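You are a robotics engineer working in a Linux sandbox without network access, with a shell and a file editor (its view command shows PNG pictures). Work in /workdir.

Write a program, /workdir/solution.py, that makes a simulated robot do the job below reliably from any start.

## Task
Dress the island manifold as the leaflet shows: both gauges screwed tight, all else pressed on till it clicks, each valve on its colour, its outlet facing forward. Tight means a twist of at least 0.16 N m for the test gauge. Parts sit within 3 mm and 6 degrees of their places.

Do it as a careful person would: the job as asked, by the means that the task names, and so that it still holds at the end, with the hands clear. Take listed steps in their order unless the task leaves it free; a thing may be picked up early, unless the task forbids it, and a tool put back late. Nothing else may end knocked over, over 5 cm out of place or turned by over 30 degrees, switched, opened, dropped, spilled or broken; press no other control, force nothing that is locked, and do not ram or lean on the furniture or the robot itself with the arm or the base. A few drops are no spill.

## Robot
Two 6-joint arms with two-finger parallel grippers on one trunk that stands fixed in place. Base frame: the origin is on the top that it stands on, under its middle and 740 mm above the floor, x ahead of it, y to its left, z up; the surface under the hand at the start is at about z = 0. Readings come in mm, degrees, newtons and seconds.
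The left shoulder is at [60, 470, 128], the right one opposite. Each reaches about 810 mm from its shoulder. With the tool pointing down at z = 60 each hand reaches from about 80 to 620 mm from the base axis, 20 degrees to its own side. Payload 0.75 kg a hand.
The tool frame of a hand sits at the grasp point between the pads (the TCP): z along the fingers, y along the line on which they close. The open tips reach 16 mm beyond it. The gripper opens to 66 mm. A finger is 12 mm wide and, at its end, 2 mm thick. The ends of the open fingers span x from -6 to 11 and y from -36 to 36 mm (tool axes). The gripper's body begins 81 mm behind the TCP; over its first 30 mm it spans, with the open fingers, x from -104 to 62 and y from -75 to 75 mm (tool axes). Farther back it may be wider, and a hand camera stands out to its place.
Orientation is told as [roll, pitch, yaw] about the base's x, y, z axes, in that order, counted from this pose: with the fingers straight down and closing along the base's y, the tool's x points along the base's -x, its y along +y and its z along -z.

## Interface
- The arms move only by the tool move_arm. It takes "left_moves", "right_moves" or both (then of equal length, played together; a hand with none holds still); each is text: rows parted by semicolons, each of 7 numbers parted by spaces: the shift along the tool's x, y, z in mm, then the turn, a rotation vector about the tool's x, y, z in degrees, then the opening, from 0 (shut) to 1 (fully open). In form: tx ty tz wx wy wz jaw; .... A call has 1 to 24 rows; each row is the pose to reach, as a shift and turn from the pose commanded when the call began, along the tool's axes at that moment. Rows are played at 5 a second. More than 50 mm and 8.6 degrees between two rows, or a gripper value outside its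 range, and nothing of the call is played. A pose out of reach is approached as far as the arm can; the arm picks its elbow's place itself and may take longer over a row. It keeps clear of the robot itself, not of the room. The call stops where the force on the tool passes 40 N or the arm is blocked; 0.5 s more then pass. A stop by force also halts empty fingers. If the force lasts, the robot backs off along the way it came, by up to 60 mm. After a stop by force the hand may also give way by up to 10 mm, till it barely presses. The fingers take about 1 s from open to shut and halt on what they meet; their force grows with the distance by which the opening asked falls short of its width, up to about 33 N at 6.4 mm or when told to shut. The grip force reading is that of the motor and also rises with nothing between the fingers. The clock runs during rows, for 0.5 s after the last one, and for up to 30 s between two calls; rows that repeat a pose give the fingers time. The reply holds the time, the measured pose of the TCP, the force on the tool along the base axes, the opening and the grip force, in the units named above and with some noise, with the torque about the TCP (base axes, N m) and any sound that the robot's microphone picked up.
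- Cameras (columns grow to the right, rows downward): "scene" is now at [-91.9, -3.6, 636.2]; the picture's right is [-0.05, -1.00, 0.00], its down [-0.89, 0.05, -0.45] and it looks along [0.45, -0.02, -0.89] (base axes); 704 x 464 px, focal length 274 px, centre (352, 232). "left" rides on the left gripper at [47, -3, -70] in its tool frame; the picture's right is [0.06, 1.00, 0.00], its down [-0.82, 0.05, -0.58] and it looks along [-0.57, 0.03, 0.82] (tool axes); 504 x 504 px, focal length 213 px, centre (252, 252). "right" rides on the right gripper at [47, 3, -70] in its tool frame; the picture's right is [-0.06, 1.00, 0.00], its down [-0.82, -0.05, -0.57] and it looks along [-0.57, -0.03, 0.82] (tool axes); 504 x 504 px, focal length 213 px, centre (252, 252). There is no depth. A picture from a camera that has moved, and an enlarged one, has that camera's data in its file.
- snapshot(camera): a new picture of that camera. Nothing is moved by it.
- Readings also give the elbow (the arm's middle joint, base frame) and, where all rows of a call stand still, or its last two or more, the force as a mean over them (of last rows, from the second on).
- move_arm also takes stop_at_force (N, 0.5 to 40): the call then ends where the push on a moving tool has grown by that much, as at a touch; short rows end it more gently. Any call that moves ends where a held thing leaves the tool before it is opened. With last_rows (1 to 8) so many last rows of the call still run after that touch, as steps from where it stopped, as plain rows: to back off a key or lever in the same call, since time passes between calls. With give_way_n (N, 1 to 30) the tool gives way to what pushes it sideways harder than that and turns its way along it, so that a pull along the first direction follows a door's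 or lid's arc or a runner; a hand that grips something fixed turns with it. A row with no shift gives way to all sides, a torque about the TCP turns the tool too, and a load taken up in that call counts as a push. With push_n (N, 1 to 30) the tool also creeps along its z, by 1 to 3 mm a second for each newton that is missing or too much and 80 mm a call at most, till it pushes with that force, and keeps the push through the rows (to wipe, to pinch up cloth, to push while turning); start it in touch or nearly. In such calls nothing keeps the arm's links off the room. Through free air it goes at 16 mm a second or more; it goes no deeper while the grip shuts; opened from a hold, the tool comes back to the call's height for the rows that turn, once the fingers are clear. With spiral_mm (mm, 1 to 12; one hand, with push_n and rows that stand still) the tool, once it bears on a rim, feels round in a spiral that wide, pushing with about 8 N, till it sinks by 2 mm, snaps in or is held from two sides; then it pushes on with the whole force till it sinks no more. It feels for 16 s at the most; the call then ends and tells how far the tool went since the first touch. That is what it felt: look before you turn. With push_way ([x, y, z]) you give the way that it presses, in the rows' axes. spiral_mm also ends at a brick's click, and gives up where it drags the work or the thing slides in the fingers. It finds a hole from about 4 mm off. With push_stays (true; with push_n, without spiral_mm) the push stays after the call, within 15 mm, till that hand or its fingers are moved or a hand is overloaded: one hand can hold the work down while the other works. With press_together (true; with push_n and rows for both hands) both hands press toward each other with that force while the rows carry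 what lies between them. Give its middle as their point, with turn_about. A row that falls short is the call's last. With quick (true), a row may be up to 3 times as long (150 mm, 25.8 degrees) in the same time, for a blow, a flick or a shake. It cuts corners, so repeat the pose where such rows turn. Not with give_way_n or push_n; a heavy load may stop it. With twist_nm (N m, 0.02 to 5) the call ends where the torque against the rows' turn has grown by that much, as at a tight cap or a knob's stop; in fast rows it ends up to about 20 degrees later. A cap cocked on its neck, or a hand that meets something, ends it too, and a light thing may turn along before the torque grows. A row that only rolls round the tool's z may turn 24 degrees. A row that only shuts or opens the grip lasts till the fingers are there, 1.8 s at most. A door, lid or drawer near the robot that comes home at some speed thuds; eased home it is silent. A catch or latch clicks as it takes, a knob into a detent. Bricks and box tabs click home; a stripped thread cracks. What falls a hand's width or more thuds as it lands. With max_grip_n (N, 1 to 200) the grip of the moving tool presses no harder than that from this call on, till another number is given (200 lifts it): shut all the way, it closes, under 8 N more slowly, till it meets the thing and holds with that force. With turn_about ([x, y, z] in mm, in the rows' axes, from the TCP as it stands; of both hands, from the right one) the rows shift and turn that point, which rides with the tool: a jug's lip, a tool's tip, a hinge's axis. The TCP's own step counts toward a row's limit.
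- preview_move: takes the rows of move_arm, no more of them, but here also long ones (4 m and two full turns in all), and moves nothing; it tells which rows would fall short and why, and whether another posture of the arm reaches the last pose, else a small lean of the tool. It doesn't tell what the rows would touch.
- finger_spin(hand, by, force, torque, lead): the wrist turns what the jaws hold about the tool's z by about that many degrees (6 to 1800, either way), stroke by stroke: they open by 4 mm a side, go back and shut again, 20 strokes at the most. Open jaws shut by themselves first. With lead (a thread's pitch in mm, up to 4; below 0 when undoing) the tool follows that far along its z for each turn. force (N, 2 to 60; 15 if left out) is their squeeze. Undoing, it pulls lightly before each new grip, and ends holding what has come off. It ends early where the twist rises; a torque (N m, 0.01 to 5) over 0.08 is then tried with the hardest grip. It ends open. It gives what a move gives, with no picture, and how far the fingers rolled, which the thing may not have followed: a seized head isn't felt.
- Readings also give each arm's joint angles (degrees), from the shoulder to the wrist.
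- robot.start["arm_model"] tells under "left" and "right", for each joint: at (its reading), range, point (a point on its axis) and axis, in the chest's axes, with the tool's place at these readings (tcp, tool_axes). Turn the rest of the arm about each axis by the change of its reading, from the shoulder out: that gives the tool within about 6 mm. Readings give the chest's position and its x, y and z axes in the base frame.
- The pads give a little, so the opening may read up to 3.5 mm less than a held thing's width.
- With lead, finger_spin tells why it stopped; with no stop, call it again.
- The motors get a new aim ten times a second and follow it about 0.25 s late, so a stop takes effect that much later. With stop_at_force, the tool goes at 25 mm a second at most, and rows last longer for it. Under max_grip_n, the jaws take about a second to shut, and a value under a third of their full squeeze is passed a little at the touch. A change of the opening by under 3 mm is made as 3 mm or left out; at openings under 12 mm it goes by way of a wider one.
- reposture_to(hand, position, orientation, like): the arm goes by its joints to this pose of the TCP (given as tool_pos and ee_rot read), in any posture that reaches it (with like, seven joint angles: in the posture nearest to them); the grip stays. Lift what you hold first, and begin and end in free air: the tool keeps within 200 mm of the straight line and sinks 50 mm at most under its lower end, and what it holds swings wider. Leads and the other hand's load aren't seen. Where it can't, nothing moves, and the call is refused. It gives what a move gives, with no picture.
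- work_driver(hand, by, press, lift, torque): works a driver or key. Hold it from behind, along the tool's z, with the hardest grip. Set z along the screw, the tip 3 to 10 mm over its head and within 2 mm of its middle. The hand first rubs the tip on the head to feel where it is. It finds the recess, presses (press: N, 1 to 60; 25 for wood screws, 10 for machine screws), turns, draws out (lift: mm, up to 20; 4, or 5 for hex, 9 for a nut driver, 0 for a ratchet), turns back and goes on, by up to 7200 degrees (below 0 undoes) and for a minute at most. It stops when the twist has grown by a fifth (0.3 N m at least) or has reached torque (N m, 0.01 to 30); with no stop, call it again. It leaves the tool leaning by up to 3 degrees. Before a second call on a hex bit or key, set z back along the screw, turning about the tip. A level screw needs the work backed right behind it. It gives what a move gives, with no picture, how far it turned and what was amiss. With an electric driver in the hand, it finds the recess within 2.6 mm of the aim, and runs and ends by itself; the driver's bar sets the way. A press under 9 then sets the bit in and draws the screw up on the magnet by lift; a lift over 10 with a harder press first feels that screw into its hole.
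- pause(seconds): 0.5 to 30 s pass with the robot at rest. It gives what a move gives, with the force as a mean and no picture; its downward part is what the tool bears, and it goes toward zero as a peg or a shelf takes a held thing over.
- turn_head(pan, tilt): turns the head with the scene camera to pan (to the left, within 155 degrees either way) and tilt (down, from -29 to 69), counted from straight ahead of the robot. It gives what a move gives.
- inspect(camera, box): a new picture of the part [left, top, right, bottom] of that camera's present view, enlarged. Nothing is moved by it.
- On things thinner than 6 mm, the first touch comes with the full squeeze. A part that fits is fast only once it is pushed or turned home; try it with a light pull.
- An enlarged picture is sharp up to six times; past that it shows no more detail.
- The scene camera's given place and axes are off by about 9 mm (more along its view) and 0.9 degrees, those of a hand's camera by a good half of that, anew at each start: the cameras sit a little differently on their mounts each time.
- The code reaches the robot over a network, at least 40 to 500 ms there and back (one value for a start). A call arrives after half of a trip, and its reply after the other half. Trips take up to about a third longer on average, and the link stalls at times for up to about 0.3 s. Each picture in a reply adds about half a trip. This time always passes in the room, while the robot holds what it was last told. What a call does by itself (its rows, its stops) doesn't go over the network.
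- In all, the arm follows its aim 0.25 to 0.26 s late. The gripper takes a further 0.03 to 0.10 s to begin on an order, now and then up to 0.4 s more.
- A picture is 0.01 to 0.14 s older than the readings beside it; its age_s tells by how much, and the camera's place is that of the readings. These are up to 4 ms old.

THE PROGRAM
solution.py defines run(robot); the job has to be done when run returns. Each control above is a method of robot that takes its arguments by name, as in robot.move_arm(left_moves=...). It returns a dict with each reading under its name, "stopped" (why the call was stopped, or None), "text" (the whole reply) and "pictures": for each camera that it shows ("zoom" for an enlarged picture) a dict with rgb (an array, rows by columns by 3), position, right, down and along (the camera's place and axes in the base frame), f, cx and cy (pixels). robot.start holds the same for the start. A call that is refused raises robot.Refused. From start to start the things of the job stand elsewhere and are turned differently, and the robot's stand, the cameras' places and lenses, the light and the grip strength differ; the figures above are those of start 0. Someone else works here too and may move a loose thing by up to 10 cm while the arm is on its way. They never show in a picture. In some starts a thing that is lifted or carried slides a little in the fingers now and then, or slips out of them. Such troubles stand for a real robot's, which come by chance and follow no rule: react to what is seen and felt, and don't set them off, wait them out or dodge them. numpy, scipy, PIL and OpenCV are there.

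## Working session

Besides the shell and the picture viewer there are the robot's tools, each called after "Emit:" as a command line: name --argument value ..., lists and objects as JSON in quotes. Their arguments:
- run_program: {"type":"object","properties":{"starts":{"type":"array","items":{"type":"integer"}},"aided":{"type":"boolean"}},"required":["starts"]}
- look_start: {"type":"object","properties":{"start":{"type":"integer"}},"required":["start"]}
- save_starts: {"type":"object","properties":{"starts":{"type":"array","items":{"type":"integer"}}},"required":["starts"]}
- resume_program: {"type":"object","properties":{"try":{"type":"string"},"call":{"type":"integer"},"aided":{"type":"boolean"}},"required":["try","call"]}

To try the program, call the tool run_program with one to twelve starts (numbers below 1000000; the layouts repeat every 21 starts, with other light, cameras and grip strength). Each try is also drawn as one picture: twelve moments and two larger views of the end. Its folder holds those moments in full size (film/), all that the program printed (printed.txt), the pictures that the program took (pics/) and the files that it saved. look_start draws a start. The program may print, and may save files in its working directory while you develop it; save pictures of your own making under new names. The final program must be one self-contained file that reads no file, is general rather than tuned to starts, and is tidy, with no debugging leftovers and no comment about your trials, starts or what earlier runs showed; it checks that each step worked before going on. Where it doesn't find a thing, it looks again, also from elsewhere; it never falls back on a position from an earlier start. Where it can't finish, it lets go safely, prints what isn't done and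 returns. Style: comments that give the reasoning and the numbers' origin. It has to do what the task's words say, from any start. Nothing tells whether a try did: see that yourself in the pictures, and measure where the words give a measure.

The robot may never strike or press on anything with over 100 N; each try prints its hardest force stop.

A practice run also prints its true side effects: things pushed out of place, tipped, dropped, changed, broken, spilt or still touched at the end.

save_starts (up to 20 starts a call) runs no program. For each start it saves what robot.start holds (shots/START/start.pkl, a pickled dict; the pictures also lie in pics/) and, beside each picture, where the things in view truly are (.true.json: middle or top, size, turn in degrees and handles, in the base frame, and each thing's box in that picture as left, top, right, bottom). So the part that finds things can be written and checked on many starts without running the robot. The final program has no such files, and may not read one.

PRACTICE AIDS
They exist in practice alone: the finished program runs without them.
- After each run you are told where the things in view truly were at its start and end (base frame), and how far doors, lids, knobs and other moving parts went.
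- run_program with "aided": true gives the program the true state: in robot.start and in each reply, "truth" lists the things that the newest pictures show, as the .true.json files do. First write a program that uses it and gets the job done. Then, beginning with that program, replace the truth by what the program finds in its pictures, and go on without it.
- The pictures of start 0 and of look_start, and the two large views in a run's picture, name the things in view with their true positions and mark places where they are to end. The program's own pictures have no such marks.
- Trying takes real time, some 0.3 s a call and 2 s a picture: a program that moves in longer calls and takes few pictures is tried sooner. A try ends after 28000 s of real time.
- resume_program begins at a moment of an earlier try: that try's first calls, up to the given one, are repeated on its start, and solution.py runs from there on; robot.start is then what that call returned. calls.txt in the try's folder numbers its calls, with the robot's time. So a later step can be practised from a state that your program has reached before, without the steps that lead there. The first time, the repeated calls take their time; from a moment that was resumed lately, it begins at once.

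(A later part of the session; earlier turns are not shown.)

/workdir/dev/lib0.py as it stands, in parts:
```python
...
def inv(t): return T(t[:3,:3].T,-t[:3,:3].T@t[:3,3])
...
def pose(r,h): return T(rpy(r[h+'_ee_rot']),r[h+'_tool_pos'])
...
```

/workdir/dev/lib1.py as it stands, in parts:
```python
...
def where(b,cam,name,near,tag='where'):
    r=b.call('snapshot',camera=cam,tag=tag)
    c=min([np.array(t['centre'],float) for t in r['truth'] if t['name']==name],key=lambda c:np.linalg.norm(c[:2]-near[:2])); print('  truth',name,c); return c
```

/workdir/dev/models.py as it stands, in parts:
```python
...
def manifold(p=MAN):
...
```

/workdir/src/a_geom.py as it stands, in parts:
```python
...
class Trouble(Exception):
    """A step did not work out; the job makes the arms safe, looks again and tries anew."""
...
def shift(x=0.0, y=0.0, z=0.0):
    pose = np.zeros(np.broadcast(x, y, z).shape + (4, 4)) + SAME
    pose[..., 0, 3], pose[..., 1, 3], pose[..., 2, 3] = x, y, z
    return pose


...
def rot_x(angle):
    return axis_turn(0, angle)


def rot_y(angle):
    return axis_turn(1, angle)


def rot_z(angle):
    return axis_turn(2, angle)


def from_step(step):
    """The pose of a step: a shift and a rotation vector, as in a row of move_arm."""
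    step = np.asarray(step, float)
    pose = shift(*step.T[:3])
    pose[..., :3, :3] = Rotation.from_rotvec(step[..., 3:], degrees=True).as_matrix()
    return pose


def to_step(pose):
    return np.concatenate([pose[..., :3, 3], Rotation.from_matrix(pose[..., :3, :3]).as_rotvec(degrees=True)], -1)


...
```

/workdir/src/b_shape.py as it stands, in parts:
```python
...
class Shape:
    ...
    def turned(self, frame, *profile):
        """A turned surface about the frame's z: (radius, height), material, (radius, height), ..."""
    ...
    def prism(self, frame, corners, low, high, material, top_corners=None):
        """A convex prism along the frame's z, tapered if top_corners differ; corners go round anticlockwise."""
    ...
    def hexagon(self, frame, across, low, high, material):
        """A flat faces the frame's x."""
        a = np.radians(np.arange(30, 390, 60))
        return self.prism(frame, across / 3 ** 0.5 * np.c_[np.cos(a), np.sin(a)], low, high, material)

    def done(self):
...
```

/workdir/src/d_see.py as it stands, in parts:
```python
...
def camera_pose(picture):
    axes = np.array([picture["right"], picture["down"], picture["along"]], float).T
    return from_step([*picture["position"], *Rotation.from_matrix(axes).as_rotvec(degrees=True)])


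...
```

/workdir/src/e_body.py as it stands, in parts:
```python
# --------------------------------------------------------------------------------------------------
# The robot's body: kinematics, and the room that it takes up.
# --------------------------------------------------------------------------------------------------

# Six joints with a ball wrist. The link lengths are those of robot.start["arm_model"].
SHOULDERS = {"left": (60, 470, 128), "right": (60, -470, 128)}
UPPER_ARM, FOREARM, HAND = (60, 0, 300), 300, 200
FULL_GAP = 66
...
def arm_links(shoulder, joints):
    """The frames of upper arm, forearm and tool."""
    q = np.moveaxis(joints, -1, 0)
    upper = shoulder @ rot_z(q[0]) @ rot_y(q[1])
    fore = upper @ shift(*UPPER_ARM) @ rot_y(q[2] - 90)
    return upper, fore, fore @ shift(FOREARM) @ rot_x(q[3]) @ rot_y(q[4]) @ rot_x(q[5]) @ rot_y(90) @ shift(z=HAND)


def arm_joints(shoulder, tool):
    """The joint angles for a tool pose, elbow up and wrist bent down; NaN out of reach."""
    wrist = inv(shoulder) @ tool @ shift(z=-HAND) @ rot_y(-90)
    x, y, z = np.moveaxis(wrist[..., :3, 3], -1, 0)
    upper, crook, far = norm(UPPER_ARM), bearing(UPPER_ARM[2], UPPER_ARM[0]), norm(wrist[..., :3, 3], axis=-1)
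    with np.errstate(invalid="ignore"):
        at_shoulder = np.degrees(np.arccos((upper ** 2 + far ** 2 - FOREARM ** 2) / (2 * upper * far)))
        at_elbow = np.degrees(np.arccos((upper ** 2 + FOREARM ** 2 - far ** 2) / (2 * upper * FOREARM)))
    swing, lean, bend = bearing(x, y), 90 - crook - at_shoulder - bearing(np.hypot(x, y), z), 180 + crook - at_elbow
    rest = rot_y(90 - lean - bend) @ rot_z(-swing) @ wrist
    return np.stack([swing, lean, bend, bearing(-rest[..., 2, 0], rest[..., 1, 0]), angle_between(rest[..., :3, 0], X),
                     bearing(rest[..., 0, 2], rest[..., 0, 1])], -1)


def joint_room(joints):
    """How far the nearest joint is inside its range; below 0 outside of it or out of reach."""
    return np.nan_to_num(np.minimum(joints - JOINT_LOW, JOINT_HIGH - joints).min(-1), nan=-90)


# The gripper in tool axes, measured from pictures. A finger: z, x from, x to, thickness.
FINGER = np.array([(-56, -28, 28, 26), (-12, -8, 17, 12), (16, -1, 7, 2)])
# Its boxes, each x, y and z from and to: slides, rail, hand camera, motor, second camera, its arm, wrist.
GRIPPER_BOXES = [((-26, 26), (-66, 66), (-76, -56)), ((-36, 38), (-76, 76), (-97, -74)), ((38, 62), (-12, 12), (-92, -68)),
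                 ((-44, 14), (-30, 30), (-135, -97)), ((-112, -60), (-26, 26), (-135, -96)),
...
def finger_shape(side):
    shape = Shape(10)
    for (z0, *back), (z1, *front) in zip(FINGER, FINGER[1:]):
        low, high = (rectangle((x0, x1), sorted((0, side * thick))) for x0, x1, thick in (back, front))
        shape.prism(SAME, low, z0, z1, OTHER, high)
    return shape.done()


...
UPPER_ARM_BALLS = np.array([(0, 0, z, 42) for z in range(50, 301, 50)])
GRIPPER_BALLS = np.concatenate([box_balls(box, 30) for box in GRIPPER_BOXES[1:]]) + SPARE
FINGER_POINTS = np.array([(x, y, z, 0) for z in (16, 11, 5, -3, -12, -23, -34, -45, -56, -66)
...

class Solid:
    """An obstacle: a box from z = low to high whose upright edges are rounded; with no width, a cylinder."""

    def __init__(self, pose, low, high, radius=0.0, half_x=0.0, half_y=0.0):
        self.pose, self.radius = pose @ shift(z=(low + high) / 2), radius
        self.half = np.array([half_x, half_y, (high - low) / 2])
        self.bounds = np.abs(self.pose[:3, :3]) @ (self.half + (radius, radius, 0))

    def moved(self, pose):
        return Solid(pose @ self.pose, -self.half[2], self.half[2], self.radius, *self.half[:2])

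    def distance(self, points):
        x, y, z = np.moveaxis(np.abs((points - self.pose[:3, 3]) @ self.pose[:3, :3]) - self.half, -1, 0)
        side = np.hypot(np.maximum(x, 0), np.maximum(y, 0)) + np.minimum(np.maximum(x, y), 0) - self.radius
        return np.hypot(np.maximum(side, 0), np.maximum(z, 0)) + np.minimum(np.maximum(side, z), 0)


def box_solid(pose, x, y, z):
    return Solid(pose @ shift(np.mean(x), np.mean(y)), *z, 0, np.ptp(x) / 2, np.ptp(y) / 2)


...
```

View /workdir/pics/a.png

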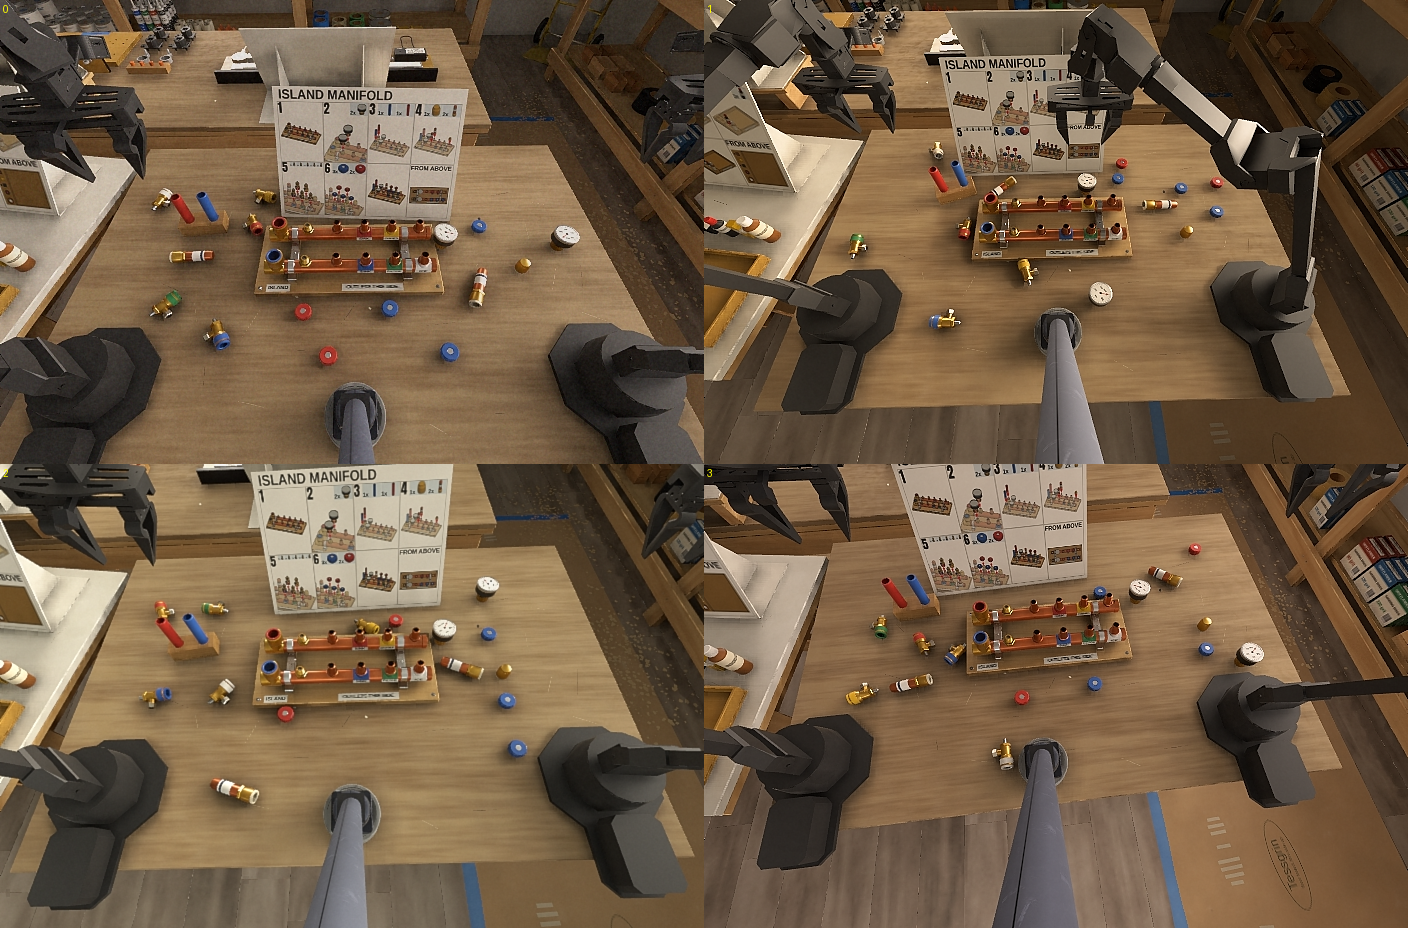

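```bash
cd /workdir; cat > src/c_things.py <<'E'
# --------------------------------------------------------------------------------------------------
# The things of the job. All sizes are measured from close pictures.
# A part's frame: the origin is in its mouth, z runs along its axis, x along a valve's outlet.
# The manifold's frame: the origin is under the board's middle, x points away from the outlets' side.
# --------------------------------------------------------------------------------------------------

FRONT, BACK, TUBE_Z, BOARD_TOP = -42, 42, 45.7, 18
ELBOW_Y, NIPPLE_Y, STUB_Y = 150, 90, (25, -35, -95, -155)
ELBOW_TOP, NIPPLE_TOP, STUB_TOP = 89.6, 78.8, 87.4


def manifold_shape():
    shape = Shape(3).box(SAME, (-89, 89), (-200, 200), (0, BOARD_TOP), BOARD)
    for label in ((124.8, 174.9), (-115.1, 15)):
        shape.box(SAME, (-86.7, -69.5), label, (BOARD_TOP, BOARD_TOP + 0.2), WHITE)
    for x, ring, sleeves in ((FRONT, BLUE, (None, BLUE, GREEN, WHITE)), (BACK, RED, (None, RED, YELLOW, None))):
        tube = shift(x, 0, TUBE_Z) @ rot_x(-90)
        shape.turned(tube, (0, -182.4), COPPER, (15.2, -182.4), COPPER, (15.2, -173.3), COPPER, (13.9, -173.3), COPPER,
                     (13.9, 134), BRASS, (16.2, 134), BRASS, (16.2, 175.3), BRASS, (0, 175.3))
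        for y in (119.5, -125.2):                                   # clamps on their rails
            shape.box(shift(x, y), (-24, 24), (-8, 8), (BOARD_TOP, BOARD_TOP + 10), OTHER)
            shape.turned(tube, (13.9, y - 6.5), STEEL, (15.2, y - 6.5), STEEL, (15.2, y + 6.5), STEEL, (13.9, y + 6.5))
        shape.turned(shift(x, ELBOW_Y), (16, TUBE_Z), BRASS, (16, 61.7), BRASS, (17.1, 62.7), BRASS, (17.1, 86.7), BRASS,
                     (15, 86.7), ring, (15, ELBOW_TOP), ring, (11.3, ELBOW_TOP), ring, (0, 77.6))
        shape.hexagon(shift(x, NIPPLE_Y), 21.7, 55.7, 65.5, BRASS)
        shape.turned(shift(x, NIPPLE_Y), (7.8, 65.5), BRASS, (7.8, 77.3), BRASS, (4, NIPPLE_TOP), OTHER, (0, NIPPLE_TOP))
        for y, colour in zip(STUB_Y, sleeves):
            shape.turned(shift(x, y), (10.5, TUBE_Z), colour or COPPER, (10.5, 63.8), COPPER, (11.5, 63.8), COPPER, (11.5, 65.3),
                         COPPER, (7.6, 65.3), COPPER, (7.6, 86.6), COPPER, (6.8, STUB_TOP), COPPER, (6.05, STUB_TOP), BLACK,
                         (0, STUB_TOP))
            if colour:
                shape.turned(tube, (14.7, y - 16.4), colour, (14.7, y + 16.4))
                shape.box(shift(x, y, TUBE_Z), (-15, -14.8), (-17, 17), (-5.5, 5.5), WHITE)
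    return shape.done()


MANIFOLD = manifold_shape()
MANIFOLD_SOLIDS = [box_solid(SAME, (-89, 89), (-200, 200), (0, BOARD_TOP))] + [
    solid for x in (FRONT, BACK) for solid in (
        Solid(shift(x, 0, TUBE_Z) @ rot_x(-90), -183, 176, 16.2), Solid(shift(x, ELBOW_Y), TUBE_Z, ELBOW_TOP, 17.1),
        Solid(shift(x, NIPPLE_Y), TUBE_Z, NIPPLE_TOP, 11), *(Solid(shift(x, y), TUBE_Z, STUB_TOP, 9) for y in STUB_Y))]

# The leaflet leans on a stand; its frame is under the middle of the sheet's foot.
LEAFLET = Shape(6).box(rot_y(15), (0, 3), (-150, 150), (0, 220), WHITE).done()
LEAFLET_SOLIDS = [box_solid(rot_y(15), (0, 150), (-150, 150), (0, 280))]

# The pipes stand in a wooden block; its frame is midway between them, y along their line.
PIPE_PITCH, PIPE_FOOT = 56, 6
BLOCK = Shape(6).box(SAME, (-20, 20), (-50, 50), (0, 35), BOARD).done()
BLOCK_SOLID = box_solid(SAME, (-21, 21), (-51, 51), (0, 36))


def push_fitting(collar, radius):
    """The profile that valves, arresters and the cap begin with: a socket and its release collar."""
    return (0, 12), collar, (8.2, 1), collar, (radius, 0), collar, (radius, 4.4), BRASS, (13.5, 4.4)


def valve_shape(colour):
    outlet = shift(z=35.8) @ rot_y(90)
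    return (Shape(1.2).turned(SAME, *push_fitting(colour, 12.6), BRASS, (13.5, 7.1), colour, (13.9, 7.1), colour, (13.9, 19.1),
                              BRASS, (13.5, 19.1), BRASS, (13.5, 20.2), BRASS, (11.2, 26), BRASS, (10, 26), BRASS, (10, 45.6))
            .hexagon(SAME, 20, 45.6, 51.8, BRASS).turned(SAME, (3.8, 51.8), STEEL, (3.8, 62.5), STEEL, (2.8, 63.7), STEEL, (0, 63.7))
            .turned(outlet, (6.2, 7), BRASS, (6.2, 18.1)).hexagon(outlet, 15.5, 18.1, 26.8, STEEL).done())


def turned_shape(spacing, *profile):
    return Shape(spacing).turned(SAME, *profile).done()


def lying(height, middle, tilt, roll=0):
    """The pose of a part that lies on its side along x, with the point middle of its axis at that height."""
    return shift(z=height) @ rot_y(tilt) @ rot_z(roll) @ shift(z=-middle)


class Kind:
    """A kind of part.

    marks: the materials by which it is spotted. body: (from, to, radius) of cylinders that enclose it.
    rests: the ways it can rest on the bench, the usual ones (so many as usual) first.
    holds, fits: heights on its axis where the fingers may take it, to carry it and to fit it, best first."""

    def __init__(self, name, shape, marks, body, rests, usual, holds, fits, outlet=None):
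        self.name, self.shape, self.marks, self.body = name, shape, marks, body
        self.rests, self.usual, self.holds, self.fits, self.outlet = rests, usual, holds, fits, outlet
        self.length, self.radius = body[-1][1], max(radius for _, _, radius in body)
        self.middle = shift(z=self.length / 2)
        self.solids = [Solid(SAME, *piece) for piece in body] + ([outlet] if outlet else [])

    def radius_between(self, low, high):
        return max([radius for start, end, radius in self.body if start < high and end > low], default=0)


def valve(name, colour):
    # On its side it leans on its outlet, to the left or to the right.
    return Kind(f"{name} valve", valve_shape(colour), (colour, BRASS), [(0, 21, 13.9), (21, 52, 11), (52, 63.7, 3.8)],
                [lying(12.4, 33, 93, 83), lying(12.4, 33, 93, -83), SAME, lying(12.4, 33, 93, 180)], 2, (12,), (20, 47),
                Solid(shift(z=35.8) @ rot_y(90), 0, 26.8, 8.5))


def handwheel(name, colour):
    shape = turned_shape(1.2, (0, 6), OTHER, (3.5, 0), colour, (8, 0), colour, (8, 7.5), colour, (16.9, 7.5), colour, (16.9, 16.2),
                         colour, (14.8, 18.7), colour, (5.45, 18.7), STEEL, (5.45, 19), STEEL, (0, 19))
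    return Kind(f"{name} handwheel", shape, (colour,), [(0, 7.5, 8), (7.5, 19, 16.9)],
                [SAME, shift(z=19) @ rot_x(180), lying(12, 10, 40), lying(16.9, 12, 90)], 1, (19, 12), (19,))


def pipe(name, colour):
    shape = turned_shape(2, (0, 0), OTHER, (8.5, 0), colour, (11.1, 0), colour, (11.1, 109.2), colour, (10.3, 110), colour,
                         (8.5, 110), OTHER, (0, 110))
    return Kind(f"{name} pipe", shape, (colour,), [(0, 110, 11.1)], [shift(z=PIPE_FOOT), lying(11.1, 55, 90)], 1, (82, 45), (82,))


GAUGE = Kind("gauge", turned_shape(
    1.8, (0, 8), OTHER, (7, 0), BRASS, (14.5, 0), BRASS, (14.5, 17), BRASS, (10, 17), BRASS, (10, 30.2), BLACK, (25.5, 30.2), BLACK,
    (25.5, 46.5), STEEL, (25.5, 50), STEEL, (23, 50), STEEL, (23, 47.5), WHITE, (2.3, 47.5), BLACK, (0, 47.5)),
    (WHITE, BRASS), [(0, 30, 14.5), (30, 50, 25.5)], [SAME, lying(20.4, 25, 70), shift(z=50) @ rot_x(180)], 1, (43, 12), (43,))
ARRESTER = Kind("arrester", turned_shape(
    1.5, *push_fitting(WHITE, 13), BRASS, (13.5, 20.5), BRASS, (11.4, 27.5), BRASS, (12.2, 27.5), BRASS, (12.2, 32.3), BRASS,
    (11.4, 32.3), COPPER, (11.4, 48.3), WHITE, (11.4, 66.8), BLUE, (11.4, 71.5), WHITE, (11.4, 74.9), COPPER, (11.4, 86.1), COPPER,
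    (8.6, 92), COPPER, (0, 93)),
    (WHITE, COPPER), [(0, 21, 13.5), (21, 93, 11.4)], [lying(12.5, 46.5, 92), SAME], 1, (41, 66, 12), (70,))
CAP = Kind("cap", turned_shape(1.2, *push_fitting(STEEL, 12.8), BRASS, (13.5, 21.6), BRASS, (11.2, 28), BRASS, (10.3, 31.6), BRASS,
                               (0, 31.6)),
           (BRASS,), [(0, 22, 13.5), (22, 31.6, 11.2)], [SAME, lying(13.5, 16, 90), shift(z=31.6) @ rot_x(180)], 1, (21, 12), (21,))
BLUE_PIPE, RED_PIPE = pipe("blue", BLUE), pipe("red", RED)
BLUE_WHEEL, RED_WHEEL = handwheel("blue", BLUE), handwheel("red", RED)


class Seat:
    """A place on the manifold. pose: the part's when it is home; depth: how far it travels from the rim to there."""

    def __init__(self, kind, x, y, home, rim, on=None):
        self.kind, self.pose, self.depth, self.on = kind, shift(x, y, home) @ rot_z(180), rim - home, on
        self.name = f"{'front' if x == FRONT else 'back'} {kind.name}" + (f" on the {on.kind.name}" if on else "")


VALVE_SEATS = [Seat(valve(name, colour), x, STUB_Y[stub], 66, STUB_TOP) for name, colour, x, stub in (
    ("red", RED, BACK, 1), ("yellow", YELLOW, BACK, 2), ("blue", BLUE, FRONT, 1), ("green", GREEN, FRONT, 2), ("white", WHITE, FRONT, 3))]
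# The leaflet's steps in their order. Within a step the back row goes first, so that no hand has to reach over a new part.
SEATS = [Seat(GAUGE, BACK, NIPPLE_Y, 66, NIPPLE_TOP), Seat(GAUGE, FRONT, NIPPLE_Y, 66, NIPPLE_TOP),
         Seat(RED_PIPE, BACK, ELBOW_Y, 66, ELBOW_TOP), Seat(BLUE_PIPE, FRONT, ELBOW_Y, 66, ELBOW_TOP),
         Seat(CAP, BACK, STUB_Y[3], 66, STUB_TOP), Seat(ARRESTER, BACK, STUB_Y[0], 66, STUB_TOP),
         Seat(ARRESTER, FRONT, STUB_Y[0], 66, STUB_TOP), *VALVE_SEATS,
         *(Seat(RED_WHEEL if seat.pose[0, 3] == BACK else BLUE_WHEEL, *seat.pose[:2, 3], 118.5, 129.7, seat) for seat in VALVE_SEATS)]
KINDS = list(dict.fromkeys(seat.kind for seat in SEATS))
E
python3 - <<'E'
import re
s=open('/workdir/src/e_body.py').read()
# solids go before the things
i=s.index('class Solid:')
open('/workdir/src/b_solid.py','w').write('''# --------------------------------------------------------------------------------------------------
# Room: obstacles are plain solids, and what moves among them is a set of balls.
# --------------------------------------------------------------------------------------------------


'''+s[i:].rstrip()+'\n')
s=s[:i].rstrip()+'\n'
s=s.replace('''GRIPPER_BOXES = [((-26, 26), (-66, 66), (-76, -56)), ((-36''','''GRIPPER_BOXES = [((-36''').replace('from and to: slides, rail,','from and to: rail,').replace('GRIPPER_BOXES[1:]','GRIPPER_BOXES')
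s=s.replace('''        shape.prism(SAME, low, z0, z1, OTHER, high)
    return shape.done()''','''        shape.prism(SAME, low, z0, z1, OTHER, high)
    return shape.box(SAME, (-26, 26), sorted((0, side * 33)), (-76, -56), OTHER).done()         # its slide''')
open('/workdir/src/e_body.py','w').write(s)
E
cat > src/f_arm.py <<'E'
# --------------------------------------------------------------------------------------------------
# An arm. It is steered in true poses: its readings and commands are off by the joints' offsets, which
# are measured on the manifold, and its commands also have to make up for sag and friction.
# --------------------------------------------------------------------------------------------------

# All four are measured from the difference between commanded and read joint angles.
SAG_PER_M = np.array([0, 1.6, 1.8, 6, 2, 0])                # degrees per metre of the hand's lever
ELBOW_SAG_PER_M = 1.8                                       # the same, for the elbow's lever about the shoulder
FRICTION = np.array([0.1, 0.55, 0.47, 0.1, 0.25, 0.15])     # degrees by which a moving joint trails
STIFFNESS = np.array([5, 6.5, 6.5, 1.5, 1.35, 1])           # N m per degree
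CAMERA_AT = {"left": (47.25, -2.8, -69.9), "right": (47.25, 2.8, -69.9)}
ROW_MM, ROW_DEGREES, ROWS = 45, 8, 24                       # just inside the limits of move_arm


def levers(shoulder, joints, link, point):
    """The shift of a link's point for each joint's turn, in metres per radian."""
    nudged = joints[..., None, :] + 0.01 * np.r_[np.zeros((1, 6)), np.eye(6)]
    places = (arm_links(shoulder, nudged)[link] @ shift(*point))[..., :3, 3]
    return (places[..., 1:, :] - places[..., :1, :]) / np.radians(10)


def row_text(steps, jaw):
    return ";".join(" ".join(f"{value:.3f}" for value in (*step, jaw)) for step in steps)


class Arm:
    def __init__(self, robot, name):
        self.robot, self.name, self.shoulder = robot, name, shift(*SHOULDERS[name])
        self.side = np.sign(SHOULDERS[name][1])
        self.offsets, self.trim, self.jaw = np.zeros(6), np.zeros(6), 1.0
        self.note(robot.start)
        self.command, self.synced = self.read, False
        camera = camera_pose(robot.start["pictures"][name])
        self.given_mount = inv(self.read) @ camera
        self.given_mount[:3, 3] = CAMERA_AT[name]
        self.mount = self.given_mount
        # The readings of the tool's place and of its camera's place differ by a fixed fraction of a mm.
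        self.bias = shift(*(self.read @ self.given_mount - camera)[:3, 3])

    def note(self, reply):
        roll, pitch, yaw = reply[f"{self.name}_ee_rot"]
        self.read = shift(*reply[f"{self.name}_tool_pos"]) @ rot_z(yaw) @ rot_y(pitch) @ rot_x(roll) @ rot_y(180)
        self.gap = reply[f"{self.name}_finger_gap"]
        self.force, self.torque = np.array(reply[f"{self.name}_force"]), np.array(reply[f"{self.name}_wrist_torque"])
        self.stopped, self.snapped = reply.get("stopped"), "snap" in reply.get("text", "")

    def joints_at(self, tool):
        return arm_joints(self.shoulder, tool)

    def tool_at(self, joints):
        return arm_links(self.shoulder, joints)[2]

    @property
    def joints(self):
        return self.joints_at(self.read) + self.offsets

    @property
    def tool(self):
        return self.tool_at(self.joints)

    def read_joints(self, picture):
        return self.joints_at(self.bias @ camera_pose(picture) @ inv(self.given_mount))

    def aim(self, joints):
        """The joint angles to command so that the arm comes to the given ones."""
        sag = (SAG_PER_M * levers(self.shoulder, joints, 2, (0, 0, -100))[..., 2]
               + ELBOW_SAG_PER_M * levers(self.shoulder, joints, 0, UPPER_ARM)[..., 2])
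        return joints - self.offsets + sag + self.trim

    def send(self, poses, **options):
        """Play commanded poses as rows. False if the robot stopped them."""
        for first in range(0, len(poses), ROWS):
            rows = poses[first:first + ROWS]
            reply = self.robot.move_arm(**{f"{self.name}_moves": row_text(to_step(inv(self.command) @ rows), self.jaw)}, **options)
            self.note(reply)
            self.command = rows[-1]
            if self.stopped or "out of reach" in reply["text"]:
                self.command, self.synced, self.stopped = self.read, False, self.stopped or "out of reach"
                return False
        return True

    def sync(self):
        """After a stop the robot's command is near its reading, but not known exactly: set it, in free air."""
        if not self.synced:
            goal = self.tool_at(self.aim(self.joints))
            angles = Rotation.from_matrix((goal @ rot_y(180))[:3, :3]).as_euler("xyz", degrees=True)
            swing, lean, bend, twist, pitch, roll = self.joints_at(goal).tolist()
            like = [-self.side * swing, lean, 0, bend, -self.side * twist, pitch, -self.side * roll]
            self.note(self.robot.reposture_to(hand=self.name, position=goal[:3, 3].tolist(), orientation=angles.tolist(), like=like))
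            self.command, self.synced = goal, True

    def rows_along(self, aims, step):
        """Rows that lead from the present command through the aims, straight in joint angles."""
        corners = np.r_[[self.joints_at(self.command)], aims]
        fine = np.concatenate([corners[:1]] + [np.linspace(a, b, 13)[1:] for a, b in zip(corners, corners[1:])])
        poses = self.tool_at(fine)
        hops = to_step(inv(poses[:-1]) @ poses[1:])
        effort = np.r_[0, np.cumsum(np.maximum(norm(hops[:, :3], axis=1) / step, norm(hops[:, 3:], axis=1) / ROW_DEGREES) + 1e-6)]
        stops = np.linspace(0, effort[-1], int(effort[-1]) + 2)[1:]
        return self.tool_at(np.stack([np.interp(stops, effort, angles) for angles in fine.T], -1))

    def follow(self, path, step=ROW_MM, way=None, **options):
        """Go through true joint angles. Each joint is aimed ahead by its friction, in its last direction or in way."""
        path = np.atleast_2d(path)
        if joint_room(path).min() < -5:
            raise Trouble("a pose is out of reach")
        if way is None:
            way = np.clip(np.diff(np.r_[[self.joints], path], axis=0) / FRICTION, -1, 1)
        rows = self.rows_along(self.aim(path) + FRICTION * way, step)
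        return self.send(np.r_[rows, rows[-1:]], **options)

    def line(self, goal, start=None):
        """Joint angles along the straight line to a true pose."""
        start = self.tool if start is None else start
        step = to_step(inv(start) @ goal)
        count = int(max(norm(step[:3]) / 20, norm(step[3:]) / 5)) + 1
        return self.joints_at(start @ from_step(np.arange(1, count + 1)[:, None] / count * step))

    def slide(self, goal, step=15):
        if not self.follow(self.line(goal), step):
            raise Trouble(f"the {self.name} arm was stopped: {self.stopped}")

    def heading(self, goal, direction):
        """The sense in which each joint turns as the tool passes goal in that direction."""
        return np.where(self.joints_at(goal) > self.joints_at(shift(*(-10 * direction)) @ goal), 1.0, -1.0)

    def settle(self, goal, direction, tolerance, point=SAME):
        """Bring the tool's point to its place at goal, ready to go on in direction without a sideways lurch.

        A joint sticks within its friction, so each try backs all joints off and comes in anew from the same side."""
        joints, way = self.joints_at(goal), self.heading(goal, direction)
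        if joint_room(joints) < -5:
            raise Trouble("a pose is out of reach")
        for _ in range(5):
            back, there = self.aim(joints) + np.array([-(FRICTION + 0.25), FRICTION]) * way
            rows = self.rows_along([back], 20)
            if not self.send(np.r_[rows, rows[-1:], self.tool_at(np.array([(back + there) / 2, there, there]))]):
                raise Trouble(f"the {self.name} arm was stopped: {self.stopped}")
            miss = to_step(inv(goal @ point) @ self.tool @ point)
            if norm(miss[:3]) < tolerance and norm(miss[3:]) < 0.7:
                break
            self.trim = np.clip(self.trim + joints - self.joints, -2.5, 2.5)

    def set_jaw(self, gap, **options):
        self.jaw = float(np.clip(gap / FULL_GAP, 0, 1))
        self.send(np.array([self.command] * 2), **options)
E
```

```text
(no output)
```

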